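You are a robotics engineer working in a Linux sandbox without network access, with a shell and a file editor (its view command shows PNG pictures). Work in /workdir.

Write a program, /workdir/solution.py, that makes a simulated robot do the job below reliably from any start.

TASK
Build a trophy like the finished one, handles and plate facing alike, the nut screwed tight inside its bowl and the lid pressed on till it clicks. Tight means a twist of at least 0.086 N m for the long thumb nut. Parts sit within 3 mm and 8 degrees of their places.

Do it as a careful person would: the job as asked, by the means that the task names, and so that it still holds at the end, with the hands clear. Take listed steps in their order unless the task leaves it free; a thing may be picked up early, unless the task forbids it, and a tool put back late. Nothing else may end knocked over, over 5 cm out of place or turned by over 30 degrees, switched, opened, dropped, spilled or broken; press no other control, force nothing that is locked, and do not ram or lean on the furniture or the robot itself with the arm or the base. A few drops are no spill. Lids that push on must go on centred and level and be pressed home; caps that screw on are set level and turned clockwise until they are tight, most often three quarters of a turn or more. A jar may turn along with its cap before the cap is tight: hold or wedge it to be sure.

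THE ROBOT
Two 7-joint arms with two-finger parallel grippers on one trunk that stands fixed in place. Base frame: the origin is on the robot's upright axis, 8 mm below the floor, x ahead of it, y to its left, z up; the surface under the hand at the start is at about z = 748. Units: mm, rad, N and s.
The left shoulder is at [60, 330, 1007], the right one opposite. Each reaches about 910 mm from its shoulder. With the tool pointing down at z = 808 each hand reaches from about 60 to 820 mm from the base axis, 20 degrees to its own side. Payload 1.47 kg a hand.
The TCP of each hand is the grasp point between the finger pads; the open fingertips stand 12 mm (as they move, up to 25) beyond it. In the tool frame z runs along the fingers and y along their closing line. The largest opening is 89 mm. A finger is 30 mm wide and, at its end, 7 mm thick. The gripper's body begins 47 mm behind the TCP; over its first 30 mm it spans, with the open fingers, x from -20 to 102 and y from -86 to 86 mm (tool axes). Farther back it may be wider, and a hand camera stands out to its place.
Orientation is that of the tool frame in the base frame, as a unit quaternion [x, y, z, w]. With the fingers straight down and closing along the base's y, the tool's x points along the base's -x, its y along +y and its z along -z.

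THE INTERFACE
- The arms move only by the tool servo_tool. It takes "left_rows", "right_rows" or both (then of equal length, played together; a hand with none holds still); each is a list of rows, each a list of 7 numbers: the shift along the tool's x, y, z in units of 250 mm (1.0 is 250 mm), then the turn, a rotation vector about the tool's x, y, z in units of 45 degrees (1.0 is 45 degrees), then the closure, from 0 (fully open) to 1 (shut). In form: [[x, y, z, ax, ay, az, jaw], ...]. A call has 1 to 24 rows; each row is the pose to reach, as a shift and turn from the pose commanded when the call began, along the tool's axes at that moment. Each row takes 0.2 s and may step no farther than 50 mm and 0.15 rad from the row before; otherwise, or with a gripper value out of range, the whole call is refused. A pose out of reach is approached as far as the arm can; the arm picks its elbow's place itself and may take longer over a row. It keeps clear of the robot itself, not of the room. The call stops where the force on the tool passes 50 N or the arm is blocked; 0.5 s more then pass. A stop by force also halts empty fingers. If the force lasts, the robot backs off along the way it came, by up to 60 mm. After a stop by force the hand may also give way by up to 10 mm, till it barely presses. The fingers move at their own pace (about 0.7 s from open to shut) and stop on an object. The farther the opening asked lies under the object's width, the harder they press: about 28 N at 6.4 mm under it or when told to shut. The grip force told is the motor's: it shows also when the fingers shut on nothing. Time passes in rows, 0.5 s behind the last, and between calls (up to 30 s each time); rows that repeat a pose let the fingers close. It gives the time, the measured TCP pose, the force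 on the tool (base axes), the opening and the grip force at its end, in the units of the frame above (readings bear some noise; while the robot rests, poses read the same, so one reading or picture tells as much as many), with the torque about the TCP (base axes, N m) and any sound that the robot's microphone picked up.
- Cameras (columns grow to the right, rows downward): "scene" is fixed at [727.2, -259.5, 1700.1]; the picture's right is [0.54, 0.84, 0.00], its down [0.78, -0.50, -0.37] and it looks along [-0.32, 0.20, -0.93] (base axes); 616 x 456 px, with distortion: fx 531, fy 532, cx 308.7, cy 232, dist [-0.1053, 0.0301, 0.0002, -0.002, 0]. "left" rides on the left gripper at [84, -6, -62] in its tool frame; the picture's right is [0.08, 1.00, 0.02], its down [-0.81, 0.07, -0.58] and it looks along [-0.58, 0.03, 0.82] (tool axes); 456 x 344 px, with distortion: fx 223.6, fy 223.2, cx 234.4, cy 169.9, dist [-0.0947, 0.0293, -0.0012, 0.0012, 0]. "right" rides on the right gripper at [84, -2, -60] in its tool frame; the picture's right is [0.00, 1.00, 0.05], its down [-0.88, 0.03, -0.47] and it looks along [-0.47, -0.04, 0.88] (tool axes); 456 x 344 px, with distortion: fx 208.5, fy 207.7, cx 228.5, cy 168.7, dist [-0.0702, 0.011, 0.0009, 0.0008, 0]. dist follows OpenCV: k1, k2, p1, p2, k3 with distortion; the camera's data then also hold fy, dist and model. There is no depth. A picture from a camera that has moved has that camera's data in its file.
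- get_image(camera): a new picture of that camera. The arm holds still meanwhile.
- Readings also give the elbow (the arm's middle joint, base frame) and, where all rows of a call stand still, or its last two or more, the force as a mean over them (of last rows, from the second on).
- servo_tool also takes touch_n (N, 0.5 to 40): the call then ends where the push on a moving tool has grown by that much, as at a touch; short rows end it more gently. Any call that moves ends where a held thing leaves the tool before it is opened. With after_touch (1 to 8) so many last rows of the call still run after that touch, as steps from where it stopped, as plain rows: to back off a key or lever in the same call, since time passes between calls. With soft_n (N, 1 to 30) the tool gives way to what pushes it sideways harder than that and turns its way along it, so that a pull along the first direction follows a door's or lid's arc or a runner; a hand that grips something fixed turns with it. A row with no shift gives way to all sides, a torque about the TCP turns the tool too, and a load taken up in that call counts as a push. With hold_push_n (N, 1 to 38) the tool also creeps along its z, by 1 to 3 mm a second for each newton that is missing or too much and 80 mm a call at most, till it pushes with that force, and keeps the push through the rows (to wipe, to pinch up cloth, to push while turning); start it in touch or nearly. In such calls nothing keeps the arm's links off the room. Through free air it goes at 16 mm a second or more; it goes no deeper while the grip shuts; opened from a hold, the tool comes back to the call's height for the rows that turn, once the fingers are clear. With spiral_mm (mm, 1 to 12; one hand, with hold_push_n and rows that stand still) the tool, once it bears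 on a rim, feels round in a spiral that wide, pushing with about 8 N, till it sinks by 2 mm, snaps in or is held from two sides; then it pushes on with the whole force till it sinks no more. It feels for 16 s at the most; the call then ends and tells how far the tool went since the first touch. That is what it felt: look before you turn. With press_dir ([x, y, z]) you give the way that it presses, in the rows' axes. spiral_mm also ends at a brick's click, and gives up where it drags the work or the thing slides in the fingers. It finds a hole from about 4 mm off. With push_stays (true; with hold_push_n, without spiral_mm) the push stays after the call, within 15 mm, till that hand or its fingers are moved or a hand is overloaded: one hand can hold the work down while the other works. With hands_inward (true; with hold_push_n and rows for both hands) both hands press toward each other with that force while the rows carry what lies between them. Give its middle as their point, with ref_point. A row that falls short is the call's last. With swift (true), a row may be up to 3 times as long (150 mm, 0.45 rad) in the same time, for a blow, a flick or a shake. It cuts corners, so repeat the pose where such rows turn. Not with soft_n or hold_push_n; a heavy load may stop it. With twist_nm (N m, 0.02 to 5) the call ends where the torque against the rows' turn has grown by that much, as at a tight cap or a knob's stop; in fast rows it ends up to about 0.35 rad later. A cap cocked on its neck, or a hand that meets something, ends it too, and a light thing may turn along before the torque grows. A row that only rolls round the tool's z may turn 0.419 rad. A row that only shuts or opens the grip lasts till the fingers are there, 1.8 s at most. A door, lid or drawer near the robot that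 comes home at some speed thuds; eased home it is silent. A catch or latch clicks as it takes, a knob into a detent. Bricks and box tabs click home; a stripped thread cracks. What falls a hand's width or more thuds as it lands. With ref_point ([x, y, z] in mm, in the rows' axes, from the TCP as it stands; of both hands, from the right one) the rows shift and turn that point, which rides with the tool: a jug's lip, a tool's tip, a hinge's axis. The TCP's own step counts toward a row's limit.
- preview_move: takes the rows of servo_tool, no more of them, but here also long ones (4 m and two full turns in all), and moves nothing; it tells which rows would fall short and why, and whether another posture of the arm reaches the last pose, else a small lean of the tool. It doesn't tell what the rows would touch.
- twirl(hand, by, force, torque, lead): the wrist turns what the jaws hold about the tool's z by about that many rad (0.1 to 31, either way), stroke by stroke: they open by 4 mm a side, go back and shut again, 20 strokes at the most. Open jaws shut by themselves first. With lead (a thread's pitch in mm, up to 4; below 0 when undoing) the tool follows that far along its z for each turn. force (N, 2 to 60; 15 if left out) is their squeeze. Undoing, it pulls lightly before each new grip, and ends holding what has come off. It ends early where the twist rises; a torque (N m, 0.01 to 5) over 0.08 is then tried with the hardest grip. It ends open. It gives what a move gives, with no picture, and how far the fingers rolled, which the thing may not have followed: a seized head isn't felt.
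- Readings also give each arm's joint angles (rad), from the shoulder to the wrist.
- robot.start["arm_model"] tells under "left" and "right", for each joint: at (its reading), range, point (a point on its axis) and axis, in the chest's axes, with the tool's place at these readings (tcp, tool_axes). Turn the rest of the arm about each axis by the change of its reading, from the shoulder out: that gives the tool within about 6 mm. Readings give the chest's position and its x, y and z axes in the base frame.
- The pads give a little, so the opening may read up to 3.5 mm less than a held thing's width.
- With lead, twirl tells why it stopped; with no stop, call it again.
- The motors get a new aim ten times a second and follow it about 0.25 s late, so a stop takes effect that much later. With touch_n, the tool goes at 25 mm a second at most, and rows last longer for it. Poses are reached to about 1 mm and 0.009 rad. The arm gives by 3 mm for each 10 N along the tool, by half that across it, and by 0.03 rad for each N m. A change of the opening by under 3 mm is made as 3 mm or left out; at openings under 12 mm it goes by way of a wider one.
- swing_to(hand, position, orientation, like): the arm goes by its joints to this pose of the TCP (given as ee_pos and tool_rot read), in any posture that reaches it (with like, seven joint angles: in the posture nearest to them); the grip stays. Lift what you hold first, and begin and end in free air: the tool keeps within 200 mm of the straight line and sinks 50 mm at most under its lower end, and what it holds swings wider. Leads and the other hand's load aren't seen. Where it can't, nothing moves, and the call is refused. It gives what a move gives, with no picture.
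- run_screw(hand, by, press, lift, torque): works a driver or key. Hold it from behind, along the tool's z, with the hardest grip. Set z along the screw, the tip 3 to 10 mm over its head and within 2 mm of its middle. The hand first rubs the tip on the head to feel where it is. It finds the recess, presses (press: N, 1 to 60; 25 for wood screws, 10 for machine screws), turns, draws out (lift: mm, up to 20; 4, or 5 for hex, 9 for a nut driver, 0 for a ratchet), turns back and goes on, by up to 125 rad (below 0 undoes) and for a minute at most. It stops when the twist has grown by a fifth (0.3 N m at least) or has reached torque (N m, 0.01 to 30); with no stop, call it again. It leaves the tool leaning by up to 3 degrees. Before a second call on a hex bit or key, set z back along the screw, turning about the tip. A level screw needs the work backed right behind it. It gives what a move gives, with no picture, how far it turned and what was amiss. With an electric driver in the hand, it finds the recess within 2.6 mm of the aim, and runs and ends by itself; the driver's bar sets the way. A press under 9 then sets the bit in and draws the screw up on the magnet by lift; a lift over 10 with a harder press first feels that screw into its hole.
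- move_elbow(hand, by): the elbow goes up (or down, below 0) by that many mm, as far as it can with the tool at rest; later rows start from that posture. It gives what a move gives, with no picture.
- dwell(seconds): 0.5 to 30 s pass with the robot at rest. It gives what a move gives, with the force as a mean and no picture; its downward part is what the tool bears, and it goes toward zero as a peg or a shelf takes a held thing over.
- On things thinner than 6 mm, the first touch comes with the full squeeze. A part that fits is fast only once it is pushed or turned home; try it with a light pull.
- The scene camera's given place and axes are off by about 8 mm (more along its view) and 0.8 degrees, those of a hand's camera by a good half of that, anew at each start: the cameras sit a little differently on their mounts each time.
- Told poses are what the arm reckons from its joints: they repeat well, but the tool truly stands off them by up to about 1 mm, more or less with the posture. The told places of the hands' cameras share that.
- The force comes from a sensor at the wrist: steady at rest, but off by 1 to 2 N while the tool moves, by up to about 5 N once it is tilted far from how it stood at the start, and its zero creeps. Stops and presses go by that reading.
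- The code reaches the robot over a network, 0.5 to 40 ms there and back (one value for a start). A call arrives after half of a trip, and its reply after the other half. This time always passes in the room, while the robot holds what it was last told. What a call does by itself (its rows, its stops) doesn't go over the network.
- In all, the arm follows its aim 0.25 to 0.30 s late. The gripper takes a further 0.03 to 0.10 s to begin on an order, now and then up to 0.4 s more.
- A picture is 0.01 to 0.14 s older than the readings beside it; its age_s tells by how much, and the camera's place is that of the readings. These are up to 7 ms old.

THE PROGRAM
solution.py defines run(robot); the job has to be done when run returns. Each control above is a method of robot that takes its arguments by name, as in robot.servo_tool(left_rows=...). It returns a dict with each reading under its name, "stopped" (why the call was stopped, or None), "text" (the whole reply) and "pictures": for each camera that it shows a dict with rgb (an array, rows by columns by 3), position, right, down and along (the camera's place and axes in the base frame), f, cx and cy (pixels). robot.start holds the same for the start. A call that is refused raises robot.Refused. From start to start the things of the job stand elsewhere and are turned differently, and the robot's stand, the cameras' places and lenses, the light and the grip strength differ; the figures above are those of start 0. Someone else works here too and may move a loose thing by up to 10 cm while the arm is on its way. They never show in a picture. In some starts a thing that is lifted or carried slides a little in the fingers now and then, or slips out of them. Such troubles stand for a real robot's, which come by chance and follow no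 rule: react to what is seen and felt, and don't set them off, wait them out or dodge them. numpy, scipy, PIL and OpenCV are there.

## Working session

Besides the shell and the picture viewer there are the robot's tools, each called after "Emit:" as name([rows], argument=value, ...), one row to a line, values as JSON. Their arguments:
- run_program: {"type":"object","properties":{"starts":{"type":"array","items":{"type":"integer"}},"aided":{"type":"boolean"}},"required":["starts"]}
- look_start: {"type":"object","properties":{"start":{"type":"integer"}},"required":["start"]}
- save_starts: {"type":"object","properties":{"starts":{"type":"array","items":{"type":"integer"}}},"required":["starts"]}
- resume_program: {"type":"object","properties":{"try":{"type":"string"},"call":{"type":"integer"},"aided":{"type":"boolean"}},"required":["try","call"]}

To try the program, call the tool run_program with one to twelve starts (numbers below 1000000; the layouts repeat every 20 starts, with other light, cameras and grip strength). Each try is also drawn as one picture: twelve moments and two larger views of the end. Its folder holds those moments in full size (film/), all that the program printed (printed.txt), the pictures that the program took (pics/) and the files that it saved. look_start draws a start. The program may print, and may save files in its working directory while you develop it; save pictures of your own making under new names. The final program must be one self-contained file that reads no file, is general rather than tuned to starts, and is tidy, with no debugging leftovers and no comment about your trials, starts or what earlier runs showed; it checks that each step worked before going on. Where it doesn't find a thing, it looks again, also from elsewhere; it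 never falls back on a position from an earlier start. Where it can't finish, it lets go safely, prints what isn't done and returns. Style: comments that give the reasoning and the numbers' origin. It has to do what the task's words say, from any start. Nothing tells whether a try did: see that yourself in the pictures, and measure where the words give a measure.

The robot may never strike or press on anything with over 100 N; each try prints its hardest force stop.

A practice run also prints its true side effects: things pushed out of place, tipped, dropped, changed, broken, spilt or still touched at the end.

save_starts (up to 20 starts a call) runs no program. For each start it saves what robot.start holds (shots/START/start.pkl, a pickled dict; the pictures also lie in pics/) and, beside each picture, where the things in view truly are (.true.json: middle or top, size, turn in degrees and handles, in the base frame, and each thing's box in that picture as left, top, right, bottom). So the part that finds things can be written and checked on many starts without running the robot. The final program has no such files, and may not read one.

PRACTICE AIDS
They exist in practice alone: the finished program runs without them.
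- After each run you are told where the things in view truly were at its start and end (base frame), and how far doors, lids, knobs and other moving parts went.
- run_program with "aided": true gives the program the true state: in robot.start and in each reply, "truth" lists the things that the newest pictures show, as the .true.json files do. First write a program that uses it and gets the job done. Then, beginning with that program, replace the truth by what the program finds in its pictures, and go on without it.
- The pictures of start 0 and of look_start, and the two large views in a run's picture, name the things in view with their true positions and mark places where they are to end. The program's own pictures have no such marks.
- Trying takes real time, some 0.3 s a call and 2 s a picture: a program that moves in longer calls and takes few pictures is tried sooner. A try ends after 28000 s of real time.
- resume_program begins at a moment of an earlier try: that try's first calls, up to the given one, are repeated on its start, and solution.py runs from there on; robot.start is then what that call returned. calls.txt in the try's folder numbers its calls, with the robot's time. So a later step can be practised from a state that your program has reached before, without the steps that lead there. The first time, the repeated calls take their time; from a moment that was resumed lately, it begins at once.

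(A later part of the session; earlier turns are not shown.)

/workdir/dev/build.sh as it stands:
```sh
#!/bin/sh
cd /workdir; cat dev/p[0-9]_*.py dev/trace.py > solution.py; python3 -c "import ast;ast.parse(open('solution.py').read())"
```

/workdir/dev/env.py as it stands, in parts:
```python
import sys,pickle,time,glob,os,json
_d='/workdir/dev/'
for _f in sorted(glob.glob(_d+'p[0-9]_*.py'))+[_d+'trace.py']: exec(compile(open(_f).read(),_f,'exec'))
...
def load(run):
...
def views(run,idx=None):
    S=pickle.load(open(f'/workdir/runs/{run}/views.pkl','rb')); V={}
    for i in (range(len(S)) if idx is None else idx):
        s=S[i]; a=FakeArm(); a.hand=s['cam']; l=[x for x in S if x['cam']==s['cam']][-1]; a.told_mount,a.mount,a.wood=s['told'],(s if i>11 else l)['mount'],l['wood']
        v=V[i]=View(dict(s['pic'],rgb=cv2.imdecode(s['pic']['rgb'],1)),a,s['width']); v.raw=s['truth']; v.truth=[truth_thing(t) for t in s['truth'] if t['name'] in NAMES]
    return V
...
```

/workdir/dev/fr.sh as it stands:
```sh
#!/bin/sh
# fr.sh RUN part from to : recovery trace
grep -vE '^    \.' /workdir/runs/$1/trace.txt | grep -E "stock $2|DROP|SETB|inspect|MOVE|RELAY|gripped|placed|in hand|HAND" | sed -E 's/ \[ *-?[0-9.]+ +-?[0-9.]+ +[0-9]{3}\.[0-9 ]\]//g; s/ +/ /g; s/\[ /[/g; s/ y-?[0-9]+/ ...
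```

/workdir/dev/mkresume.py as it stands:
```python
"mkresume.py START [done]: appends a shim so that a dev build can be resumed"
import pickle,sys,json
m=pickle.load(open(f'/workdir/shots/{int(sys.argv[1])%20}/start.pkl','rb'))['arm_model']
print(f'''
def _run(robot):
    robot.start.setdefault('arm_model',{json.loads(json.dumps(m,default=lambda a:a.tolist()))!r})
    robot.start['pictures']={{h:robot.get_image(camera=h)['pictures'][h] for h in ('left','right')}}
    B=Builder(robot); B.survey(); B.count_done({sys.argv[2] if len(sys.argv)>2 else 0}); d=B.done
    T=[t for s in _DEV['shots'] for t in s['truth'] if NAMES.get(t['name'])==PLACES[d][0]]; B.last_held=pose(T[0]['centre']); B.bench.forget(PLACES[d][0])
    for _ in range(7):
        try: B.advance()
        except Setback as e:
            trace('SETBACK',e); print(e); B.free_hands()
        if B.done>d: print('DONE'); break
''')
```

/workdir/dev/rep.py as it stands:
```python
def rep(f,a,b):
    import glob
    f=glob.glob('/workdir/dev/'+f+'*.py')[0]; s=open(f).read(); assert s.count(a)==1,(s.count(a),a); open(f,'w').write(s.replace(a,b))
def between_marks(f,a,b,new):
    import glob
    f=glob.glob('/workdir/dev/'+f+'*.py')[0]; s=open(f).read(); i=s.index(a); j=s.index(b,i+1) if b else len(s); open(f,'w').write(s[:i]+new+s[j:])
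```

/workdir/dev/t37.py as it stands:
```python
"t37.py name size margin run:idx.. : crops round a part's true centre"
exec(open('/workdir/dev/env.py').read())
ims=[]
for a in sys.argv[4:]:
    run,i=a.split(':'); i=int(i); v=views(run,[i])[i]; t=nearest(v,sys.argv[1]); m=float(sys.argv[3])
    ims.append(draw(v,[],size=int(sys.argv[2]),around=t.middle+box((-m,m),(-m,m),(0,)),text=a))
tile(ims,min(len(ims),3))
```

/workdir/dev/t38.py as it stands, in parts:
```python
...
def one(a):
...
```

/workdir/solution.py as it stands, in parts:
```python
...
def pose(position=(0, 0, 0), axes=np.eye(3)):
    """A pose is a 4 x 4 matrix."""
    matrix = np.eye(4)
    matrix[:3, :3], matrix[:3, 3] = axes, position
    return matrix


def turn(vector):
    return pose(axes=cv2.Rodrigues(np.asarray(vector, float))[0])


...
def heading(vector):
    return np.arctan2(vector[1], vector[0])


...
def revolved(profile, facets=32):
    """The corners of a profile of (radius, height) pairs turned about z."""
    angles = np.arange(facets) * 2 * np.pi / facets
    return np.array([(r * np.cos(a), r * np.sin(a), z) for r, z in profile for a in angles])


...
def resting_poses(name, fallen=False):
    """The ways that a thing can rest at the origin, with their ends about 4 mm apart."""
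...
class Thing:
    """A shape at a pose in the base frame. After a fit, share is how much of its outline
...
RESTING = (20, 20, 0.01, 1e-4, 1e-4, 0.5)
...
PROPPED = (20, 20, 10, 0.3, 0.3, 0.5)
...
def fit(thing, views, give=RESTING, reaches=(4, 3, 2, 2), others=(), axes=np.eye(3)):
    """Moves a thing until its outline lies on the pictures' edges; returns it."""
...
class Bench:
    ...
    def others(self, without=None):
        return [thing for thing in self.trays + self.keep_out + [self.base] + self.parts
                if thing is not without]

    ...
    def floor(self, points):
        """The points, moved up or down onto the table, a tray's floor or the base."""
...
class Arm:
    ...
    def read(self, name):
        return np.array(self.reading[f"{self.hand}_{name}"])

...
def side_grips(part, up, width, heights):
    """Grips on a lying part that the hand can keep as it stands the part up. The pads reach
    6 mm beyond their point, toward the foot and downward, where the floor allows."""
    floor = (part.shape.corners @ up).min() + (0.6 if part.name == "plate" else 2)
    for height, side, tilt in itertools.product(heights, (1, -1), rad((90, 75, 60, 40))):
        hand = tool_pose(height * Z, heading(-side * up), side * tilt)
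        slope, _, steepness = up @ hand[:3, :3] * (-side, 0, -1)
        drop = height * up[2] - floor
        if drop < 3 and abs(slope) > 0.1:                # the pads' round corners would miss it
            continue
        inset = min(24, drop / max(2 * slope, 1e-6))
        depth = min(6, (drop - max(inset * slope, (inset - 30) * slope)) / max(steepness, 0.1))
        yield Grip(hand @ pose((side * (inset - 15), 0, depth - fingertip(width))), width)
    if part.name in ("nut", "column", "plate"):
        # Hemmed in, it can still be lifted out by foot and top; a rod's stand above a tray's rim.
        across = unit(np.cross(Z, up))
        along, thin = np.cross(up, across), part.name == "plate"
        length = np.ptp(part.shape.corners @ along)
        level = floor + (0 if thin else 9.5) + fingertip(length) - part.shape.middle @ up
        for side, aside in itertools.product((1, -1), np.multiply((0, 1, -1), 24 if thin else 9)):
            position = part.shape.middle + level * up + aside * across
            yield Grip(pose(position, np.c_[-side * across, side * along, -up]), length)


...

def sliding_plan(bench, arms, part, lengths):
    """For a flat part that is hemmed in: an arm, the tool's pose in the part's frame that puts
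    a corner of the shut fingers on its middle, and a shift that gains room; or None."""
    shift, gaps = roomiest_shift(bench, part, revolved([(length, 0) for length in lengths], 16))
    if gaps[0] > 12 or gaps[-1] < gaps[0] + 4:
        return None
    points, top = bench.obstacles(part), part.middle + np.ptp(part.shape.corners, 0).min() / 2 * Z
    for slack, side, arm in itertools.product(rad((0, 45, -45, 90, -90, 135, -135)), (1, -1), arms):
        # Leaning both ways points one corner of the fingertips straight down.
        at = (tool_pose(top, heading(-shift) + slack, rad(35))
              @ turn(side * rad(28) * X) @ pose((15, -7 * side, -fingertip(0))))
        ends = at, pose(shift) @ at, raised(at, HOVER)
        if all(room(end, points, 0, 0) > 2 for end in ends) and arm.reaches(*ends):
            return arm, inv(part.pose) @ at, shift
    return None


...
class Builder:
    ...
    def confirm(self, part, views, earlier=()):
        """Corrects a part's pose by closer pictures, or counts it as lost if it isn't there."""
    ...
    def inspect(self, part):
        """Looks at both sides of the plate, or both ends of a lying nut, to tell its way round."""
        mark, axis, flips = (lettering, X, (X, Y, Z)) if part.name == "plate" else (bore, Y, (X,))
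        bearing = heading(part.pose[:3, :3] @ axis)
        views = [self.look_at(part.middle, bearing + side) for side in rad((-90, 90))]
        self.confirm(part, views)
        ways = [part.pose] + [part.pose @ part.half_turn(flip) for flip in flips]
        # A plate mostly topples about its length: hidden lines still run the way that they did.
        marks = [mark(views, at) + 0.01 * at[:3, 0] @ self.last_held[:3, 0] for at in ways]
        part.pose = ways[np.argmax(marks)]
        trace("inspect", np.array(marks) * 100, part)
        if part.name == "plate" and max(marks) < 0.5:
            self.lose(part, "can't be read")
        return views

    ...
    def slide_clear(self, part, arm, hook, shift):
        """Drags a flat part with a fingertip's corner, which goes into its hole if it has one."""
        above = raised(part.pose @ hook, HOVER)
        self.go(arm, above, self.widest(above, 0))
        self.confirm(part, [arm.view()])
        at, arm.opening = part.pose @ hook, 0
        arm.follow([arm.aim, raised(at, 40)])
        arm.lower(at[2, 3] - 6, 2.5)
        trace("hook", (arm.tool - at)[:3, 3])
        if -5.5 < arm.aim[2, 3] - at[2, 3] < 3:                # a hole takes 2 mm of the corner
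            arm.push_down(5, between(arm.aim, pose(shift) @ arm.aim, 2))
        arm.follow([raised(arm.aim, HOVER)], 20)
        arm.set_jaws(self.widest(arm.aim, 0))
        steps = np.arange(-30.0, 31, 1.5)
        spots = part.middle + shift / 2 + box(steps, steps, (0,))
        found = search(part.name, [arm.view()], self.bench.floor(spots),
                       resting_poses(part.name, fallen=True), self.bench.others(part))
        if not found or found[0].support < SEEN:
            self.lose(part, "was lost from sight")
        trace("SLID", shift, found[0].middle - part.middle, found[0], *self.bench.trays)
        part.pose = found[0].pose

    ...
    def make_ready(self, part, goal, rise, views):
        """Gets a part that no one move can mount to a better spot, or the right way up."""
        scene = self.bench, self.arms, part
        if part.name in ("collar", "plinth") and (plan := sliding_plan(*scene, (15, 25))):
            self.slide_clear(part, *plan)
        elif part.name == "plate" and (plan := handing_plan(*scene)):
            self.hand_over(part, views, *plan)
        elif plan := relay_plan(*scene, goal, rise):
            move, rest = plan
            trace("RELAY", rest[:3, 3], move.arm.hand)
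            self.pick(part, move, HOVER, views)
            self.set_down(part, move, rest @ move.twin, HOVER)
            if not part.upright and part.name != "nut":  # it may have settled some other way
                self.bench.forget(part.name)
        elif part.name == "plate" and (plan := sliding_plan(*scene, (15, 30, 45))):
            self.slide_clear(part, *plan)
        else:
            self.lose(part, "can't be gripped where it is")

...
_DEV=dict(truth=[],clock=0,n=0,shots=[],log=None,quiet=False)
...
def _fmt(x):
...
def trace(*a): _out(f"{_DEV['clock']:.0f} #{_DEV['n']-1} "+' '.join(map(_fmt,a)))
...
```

```bash
cd /workdir && export OMP_NUM_THREADS=1 OPENBLAS_NUM_THREADS=1 && cat > /tmp/e.py <<'EOF'
import sys; sys.path.insert(0,'/workdir/dev')
from rep import *
rep('p5','''def sliding_plan(bench, arms, part, lengths):''','''def sliding_plan(bench, arms, part):''')
rep('p5','''revolved([(length, 0) for length in lengths], 16))''','''revolved([(15, 0), (25, 0)], 16))''')
rep('p5','''    """For a flat part that is hemmed in: an arm, the tool's pose in the part's frame that puts
    a corner of the shut fingers on its middle, and a shift that gains room; or None."""''','''    """For a hemmed-in part: an arm, the tool's pose in the part's frame that puts a corner
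    of the shut fingers into its hole, and a shift that gains room; or None."""''')
rep('p5','''part.middle + np.ptp(part.shape.corners, 0).min() / 2 * Z''','''2 * part.middle - part.pose[:3, 3]''')
rep('p6','''(plan := sliding_plan(*scene, (15, 25))):''','''(plan := sliding_plan(*scene)):''')
rep('p6','''        elif part.name == "plate" and (plan := sliding_plan(*scene, (15, 30, 45))):
            self.slide_clear(part, *plan)
''','')
rep('p6','''        """Drags a flat part with a fingertip's corner, which goes into its hole if it has one."""''','''        """Drags a flat part out of a tray's corner with a fingertip's corner in its hole."""''')
rep('p6','''self.bench.floor(spots),
                       resting_poses(part.name, fallen=True), self.bench.others(part))''','''spots, resting_poses(part.name),
                       self.bench.others(part))''')
rep('p6','''spots = part.middle + shift / 2''','''spots = part.pose[:3, 3] + shift / 2''')
rep('p5','''        for side, aside in itertools.product((1, -1), np.multiply((0, 1, -1), 24 if thin else 9)):
''','''        asides = (0, 9, -9, 17, -17, 24, -24) if thin else (0, 9, -9)
        for side, aside in itertools.product((1, -1), asides):
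''')
rep('p6','''        self.confirm(part, views)
        ways =''','''        if part.name == "plate" and not part.upright:    # two sides show whether it is propped up
            flat, propped = (fit(copy.copy(part), views, give, (10, 8, 6, 4, 3, 2))
                             for give in (RESTING, PROPPED))
            trace("propped?", flat, propped)
            if propped.support > flat.support + 0.15:
                part.pose = propped.pose
        self.confirm(part, views)
        ways =''')
EOF
python3 /tmp/e.py; python3 dev/t38.py 027_start29:16:plate 027_start86:16:plate 027_start86:51:plate 027_start57:30:plate 026_start57:16:plate 2>&1 | cut -c1-120; cat > dev/t43.py <<'EOF'
exec(open('/workdir/dev/env.py').read())
for a in sys.argv[1:]:
    run,first,i=a.split(':'); _DEV['quiet']=True; i=int(i)
    P=pickle.load(open(f'/tmp/t38_{run}_{first}.pkl','rb'))[0]; part=[Thing(*p) for p in P if p[0]=='plate'][0]
    V=list(views(run,(i,i+1)).values()); _DEV['truth']=V[0].raw
    starts=[part.pose]
    if abs(part.pose[2,1])<.99:
        starts.append(pose(part.middle-8*Z)@turn(heading(part.pose[:3,0])*Z)@turn(np.pi/2*X)@pose(-part.shape.middle))
    for at in starts: print(*(_fmt(fit(Thing('plate',at),V,g,(10,8,6,4,3,2))) for g in (RESTING,PROPPED)))
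EOF
python3 dev/t43.py 027_start29:16:28 027_start86:16:28 027_start86:51:63 027_start57:30:42 026_start57:16:28
```

```text
29 E[ 0.69 -0.46  0.77] t90 up[ 0.  1. -0.] grips 22 takes 10 direct 0 relay w32 0->0 up -0.0 18s
29 E[ 0.69 -0.46  0.77] t90 up[-0.  1.  0.] grips 22 takes 10 direct 0 relay w32 0->0 up 0.0 18s
86 E[-0.45 -0.6  -0.68] t62 up[-0.    0.87  0.48] grips 32 takes 4 direct 0 relay w29 -0->-0 up 0.5 24s
86 E[-0.45 -0.6  -0.68] t62 up[ 0.    0.87 -0.48] grips 46 takes 4 direct 0 relay w29 0->0 up -0.5 21s
86 E[ 0.08 -1.59 -1.25] t90 up[-0.  1.  0.] grips 22 takes 6 direct 0 relay w32 0->0 up 0.0 16s
86 E[ 0.08 -1.59 -1.25] t90 up[ 0.  1. -0.] grips 22 takes 6 direct 0 relay w32 0->0 up -0.0 16s
57 E[-0.36  0.34  0.29] t93 up[ 0.23  0.97 -0.05] grips 42 takes 6 direct 0 relay w33 0->0 up -0.0 23s
57 E[-0.36  0.34  0.29] t93 up[-0.23  0.97  0.05] grips 42 takes 4 direct 0 relay w33 0->0 up 0.0 25s
57 E[-0.19 -1.41  0.44] t90 up[-0.  1.  0.] grips 22 takes 4 direct 0 HAND left m6.1 up1.0 cam1 [ 0.25  0.01 -0.    2.37
57 E[-0.19 -1.41  0.44] t90 up[ 0.  1. -0.] grips 22 takes 4 direct 0 HAND left m6.1 up1.0 cam-1 [ 0.25  0.01 -0.    2.3
<plate 0.81 [552.1  170.39 739.77] y-1 t90 E[0.1  0.39 0.77] t90 dy-88> <plate 0.81 [552.09 170.4  739.47] y16 t90 E[0.09 0.4  0.47] t90 dy-71>
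<plate 0.66 [554.21  67.57 749.32] y-217 t61 E[-0.79 -0.43 -0.68] t62 dy-0> <plate 0.68 [554.13  67.38 749.87] y-217 t62 E[-0.87 -0.62 -0.13] t62 dy-0>
<plate 0.31 [555.12  68.53 741.32] y-45 t90 E[ 0.12  0.53 -8.68] t62 dy172> <plate 0.46 [554.8   68.74 746.12] y-218 t78 E[-0.2   0.74 -3.88] t62 dy-1>
<plate 0.56 [553.95  65.49 741.76] y-211 t90 E[-0.05 -0.51 -1.24] t90 dy13> <plate 0.79 [553.49  65.11 743.73] y-9 t90 E[-0.51 -0.89  0.73] t90 dy-145>
<plate 0.76 [562.59  13.55 753.29] y-172 t93 E[-0.41  0.55  0.29] t93 dy102> <plate 0.77 [562.63  13.63 753.28] y-170 t93 E[-0.37  0.63  0.28] t93 dy104>
<plate 0.33 [560.24  13.9  745.29] y40 t90 E[-2.76  0.9  -7.71] t93 dy-46> <plate 0.76 [562.63  13.63 753.27] y-170 t93 E[-0.37  0.63  0.27] t93 dy104>
<plate 0.76 [561.05  88.87 748.44] y-239 t90 E[ 0.05 -0.13  0.44] t90 dy-164> <plate 0.73 [561.08  88.89 748.79] y-40 t90 E[ 0.08 -0.11  0.79] t90 dy35>
```

```bash
cd /workdir && sh dev/build.sh; python3 dev/mkresume.py 86 >> solution.py
```

```text
(no output)
```

Emit:
resume_program(try="027_start86", call=52, aided=true)

```text
start 86: the program ran to its end; ended at 739 s after 217 calls; force stops 0; side effects: none; picture: runs/030_start86/film.png
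truly, at the start (base frame, mm): marble trophy base middle [611.0, -125.0, 812.0], turned -150.0 degrees; trophy plate middle [556.0, 59.0, 757.0], turned 159.0 degrees; trophy plinth middle [599.0, 108.0, 748.0], turned -28.0 degrees; trophy collar middle [514.0, 143.0, 745.0], turned -129.0 degrees; trophy column middle [507.0, 91.0, 762.0], turned 36.0 degrees; trophy collar middle [422.0, -284.0, 745.0], turned 26.0 degrees; trophy stem middle [442.0, -351.0, 753.0], turned -51.0 degrees; trophy bowl middle [514.0, -259.0, 759.0], turned -148.0 degrees; long thumb nut middle [458.0, -393.0, 761.0], turned -168.0 degrees; star lid middle [528.0, -354.0, 772.0], turned 118.0 degrees; red trophy parts tray middle [548.0, 102.0, 746.0], turned -113.0 degrees; blue trophy parts tray middle [478.0, -322.0, 744.0], turned -84.0 degrees; paint brush middle [607.0, -361.0, 743.0], turned 97.0 degrees; paint brush middle [654.0, -373.0, 743.0], turned 82.0 degrees; finished trophy middle [690.0, 268.0, 846.0], turned -149.0 degrees; wooden door plaque middle [766.0, -343.0, 743.0], turned 99.0 degrees
truly, at the end (base frame, mm): marble trophy base middle [611.0, -125.0, 812.0], turned -150.0 degrees; trophy plate middle [555.0, 68.0, 750.0], turned 143.0 degrees; trophy plinth middle [599.0, 108.0, 748.0], turned -28.0 degrees; trophy collar middle [515.0, 143.0, 745.0], turned -129.0 degrees; trophy column middle [507.0, 91.0, 762.0], turned 36.0 degrees; trophy collar middle [422.0, -284.0, 745.0], turned 26.0 degrees; trophy stem middle [442.0, -351.0, 753.0], turned -51.0 degrees; trophy bowl middle [514.0, -259.0, 759.0], turned -148.0 degrees; long thumb nut middle [458.0, -393.0, 761.0], turned -168.0 degrees; star lid middle [528.0, -354.0, 772.0], turned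 118.0 degrees; red trophy parts tray middle [548.0, 101.0, 746.0], turned -113.0 degrees; finished trophy middle [690.0, 268.0, 846.0], turned -149.0 degrees; greeting card middle [771.0, 118.0, 738.0], turned -105.0 degrees; award card middle [783.0, -133.0, 739.0], turned -97.0 degrees; award card middle [783.0, -133.0, 739.0], turned -99.0 degrees; award card middle [783.0, -133.0, 738.0], turned -101.0 degrees
the hand met something on its way to the plate
the plate can't be gripped where it is
the hand met something on its way to the plate
the plate can't be gripped where it is
the hand met something on its way to the plate
the plate can't be gripped where it is
the hand met something on its way to the plate
clock 739 real 878 pics 78
```

Emit:
resume_program(try="027_start57", call=49, aided=true)

```text
start 57: the program ran to its end; ended at 629 s after 217 calls; force stops 0; side effects: none; picture: runs/031_start57/film.png
truly, at the start (base frame, mm): marble trophy base middle [563.0, -82.0, 817.0], turned -114.0 degrees; trophy plate middle [556.0, 91.0, 763.0], turned -76.0 degrees; trophy plinth middle [558.0, 184.0, 754.0], turned -5.0 degrees; trophy collar middle [472.0, 171.0, 751.0], turned 75.0 degrees; trophy column middle [512.0, 97.0, 768.0], turned -180.0 degrees; trophy collar middle [397.0, -211.0, 751.0], turned -109.0 degrees; trophy stem middle [384.0, -267.0, 759.0], turned 85.0 degrees; trophy bowl middle [457.0, -246.0, 765.0], turned -77.0 degrees; long thumb nut middle [425.0, -348.0, 755.0], turned 148.0 degrees; star lid middle [471.0, -447.0, 773.0], turned -153.0 degrees; blue trophy parts tray middle [441.0, -273.0, 750.0], turned -98.0 degrees; red trophy parts tray middle [538.0, 133.0, 752.0], turned -82.0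 degrees; paint brush middle [634.0, -355.0, 748.0], turned 81.0 degrees; paint brush middle [663.0, -327.0, 748.0], turned 84.0 degrees
truly, at the end (base frame, mm): marble trophy base middle [563.0, -82.0, 817.0], turned -114.0 degrees; trophy plate middle [525.0, -64.0, 789.0], turned -114.0 degrees; trophy plinth middle [558.0, 184.0, 754.0], turned -5.0 degrees; trophy collar middle [472.0, 171.0, 751.0], turned 75.0 degrees; trophy column middle [512.0, 97.0, 768.0], turned -180.0 degrees; trophy collar middle [397.0, -211.0, 751.0], turned -109.0 degrees; trophy stem middle [384.0, -267.0, 759.0], turned 85.0 degrees; trophy bowl middle [457.0, -246.0, 765.0], turned -77.0 degrees; long thumb nut middle [425.0, -348.0, 755.0], turned 148.0 degrees; star lid middle [471.0, -447.0, 773.0], turned -153.0 degrees; red trophy parts tray middle [538.0, 133.0, 752.0], turned -82.0 degrees; blue trophy parts tray middle [441.0, -273.0, 750.0], turned -98.0 degrees; award card middle [781.0, -82.0, 745.0], turned -95.0 degrees; award card middle [781.0, -82.0, 744.0], turned -97.0 degrees; award card middle [781.0, -82.0, 743.0], turned -99.0 degrees; paint brush middle [663.0, -327.0, 748.0], turned 84.0 degrees
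the plate wasn't between the jaws
DONE
clock 629 real 677 pics 66
```

```bash
cd /workdir; sh dev/fr.sh 031_start57 plate 2 30; grep -B2 -E "met something" runs/030_start86/trace.txt | grep '^    \.' | sed -E 's/ q\[[^]]*\]//; s/ +/ /g' | cut -c1-90 | sed -n '1~2p'; grep -E "RELAY|met some" runs/030_start86/trace.txt | cut -c1-40; OMP_NUM_THREADS=1 python3 dev/t37.py plate 330 50 030_start86:24 030_start86:25 030_start86:26
```

```text
223 #23 stock plate <plate 0.52 t97 E[-0.7 0.4 2.9] t93 dy134>
267 #25 inspect [55.1 7.5 54.9 -1.7] <plate 0.52 t93 E[-0.4 0.1 0.6] t93 dy103>
267 #25 RELAY left
301 #27 gripped 32.00 27.7
357 #39 stock plate <plate 0.83 t90 E[0.5 0.1 0.6] t90 dy-74>
399 #41 inspect [56. 23.9 54. 14.5] <plate 0.83 t90 E[0.5 0.3 0.6] t90 dy-57>
399 #41 HAND OVER left 10.00 1.00 1.00
418 #43 gripped 0.00 22.3
420 #43 SETBACK the plate wasn't between the jaws
465 #55 stock plate <plate 0.85 t90 E[-0.4 0.1 0.6] t90 dy-51>
507 #57 inspect [56. 18.7 54. 15.2] <plate 0.85 t90 E[-0. 0.1 0.6] t90 dy-46>
507 #57 HAND OVER left 10.00 1.00 1.00
526 #59 gripped 62.00 27.8
548 #59 gripped 2.80 24.3
586 #61 inspect [73. 10.1 32.7 6.2] <plate 0.82 t0 E[-0.1 0.6 0.1] t1 dy0>
586 #61 MOVE <plate 0.82 t0 E[-0.1 0.6 0.1] t1 dy0> left 17.99 0.00 19
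602 #63 gripped 2.40 24.6
612 #64 in hand <plate 0.67 t0 E[0.3 -0.6 -0.7] t0 dy-0> [0.1 0.3 -0. ]
629 #65 placed <plate 0.42 t0 E[-1.6 0.5 0.1] t0 dy1>
 . 304.5 l [547.5 73.4 771.9] e[0.3 0. 6.2] r3 F[-0.6 -0.5 1. ] w36.5 ['touch_n'] ['stoppe
 . 446.7 l [547.2 72.7 771.9] e[ 0. -0.2 6.2] r5 F[-0.2 -0.2 1.4] w36.0 ['touch_n'] ['stop
 . 592.1 l [547. 73.6 771.8] e[-0.2 0.2 6.1] r3 F[-0.2 -0.5 1.4] w36.5 ['touch_n'] ['stopp
 . 736.0 l [547. 72.4 772.1] e[-0.3 -0.7 6.4] r6 F[ 0.4 -0.2 1.4] w36.0 ['touch_n'] ['stop
270 #25 RELAY [ 438.4 -128.8  753.3] lef
306 #26 SETBACK the hand met something o
415 #42 RELAY [ 438.3 -128.7  753.3] lef
448 #43 SETBACK the hand met something o
559 #59 RELAY [ 438.5 -128.8  753.3] lef
593 #60 SETBACK the hand met something o
704 #76 RELAY [ 438.3 -128.8  753.3] lef
737 #77 SETBACK the hand met something o
```

View /workdir/view/s.png

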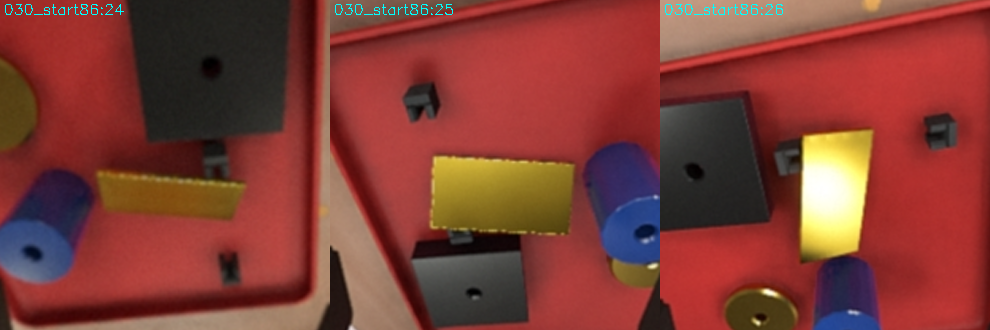

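```bash
cd /workdir && grep -B6 -m1 -E "met something" runs/030_start86/trace.txt | sed -E 's/ +/ /g' | cut -c1-150; ls runs/030_start86/film; python3 - <<'EOF'
import pickle
S=pickle.load(open('runs/030_start86/views.pkl','rb'))
for i in (26,27,28):
  print([(t['name'][7:],t['centre'],t['yaw'],t['tilt']) for t in S[i]['truth'] if t['name'] in('trophy plate','trophy column')])
EOF
```

```text
 . 296.9 l [ 546.6 73.8 1049.8] e[-0.7 0.4 -0.2] r2 F[-0.3 -0.6 0.4] w88.8 q[ 0.5 0.2 -0. 1.5 0. 1.4 -0.2] 
 . 298.9 l [547.2 73.1 836.1] e[-0.1 -0.3 0.4] r2 F[-0.4 -0.6 0.3] w88.8 q[ 0.5 0.4 0. 1.9 -0. 0.8 -0.2] 
299 #26 confirm <plate 0.74 [554.2 67.8 749.5] y-217 t119 E[-0.8 -0.2 -0.5] t62 dy-0> 0.75
 . 300.4 l [547.2 73.3 835.3] e[ 0. -0.1 -0.4] r4 F[-0.1 -0.5 0.3] w36.5 q[ 0.5 0.4 0. 1.9 -0. 0.8 -0.2] 
 . 304.5 l [547.5 73.4 771.9] e[0.3 0. 6.2] r3 F[-0.6 -0.5 1. ] w36.5 q[ 0.5 0.5 0. 1.9 -0. 0.7 -0.2] ['touch_n'] ['stopped in row 18 (left hand): the
 . 305.5 l [547.6 73.4 771.9] e[0.4 0. 6.2] r3 F[-0.5 -0.6 1.1] w36.5 q[ 0.5 0.5 0. 1.9 -0. 0.7 -0.2] ['touch_n'] ['stopped in row 2 (left hand): the 
306 #26 SETBACK the hand met something on its way to the plate
00_115s.png
01_129s.png
02_156s.png
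03_199s.png
04_224s.png
05_310s.png
06_354s.png
07_461s.png
08_513s.png
09_582s.png
10_692s.png
11_739s.png
[('plate', [555.0, 68.0, 750.0], 143.0, 62), ('column', [507.0, 91.0, 762.0], 36.0, 0)]
[('plate', [555.0, 68.0, 750.0], 143.0, 62), ('column', [507.0, 91.0, 762.0], 36.0, 0)]
[('plate', [555.0, 68.0, 750.0], 143.0, 62), ('column', [507.0, 91.0, 762.0], 36.0, 0)]
```

```bash
cd /workdir && python3 - <<'EOF'
import sys; sys.path.insert(0,'/workdir/dev')
from rep import *
rep('p5','''(0.6 if part.name == "plate" else 2)''','''(0 if part.name == "plate" else 2)''')
EOF
sh dev/build.sh; tail -3 solution.py
```

```text
        _DEV['log']=open('trace.txt','w'); t0=_time.time()
        try: _run(robot)
        finally: _pickle.dump(_DEV['shots'],open('views.pkl','wb')); print(f"clock {_DEV['clock']:.0f} real {_time.time()-t0:.0f} pics {_DEV['n']}")
```

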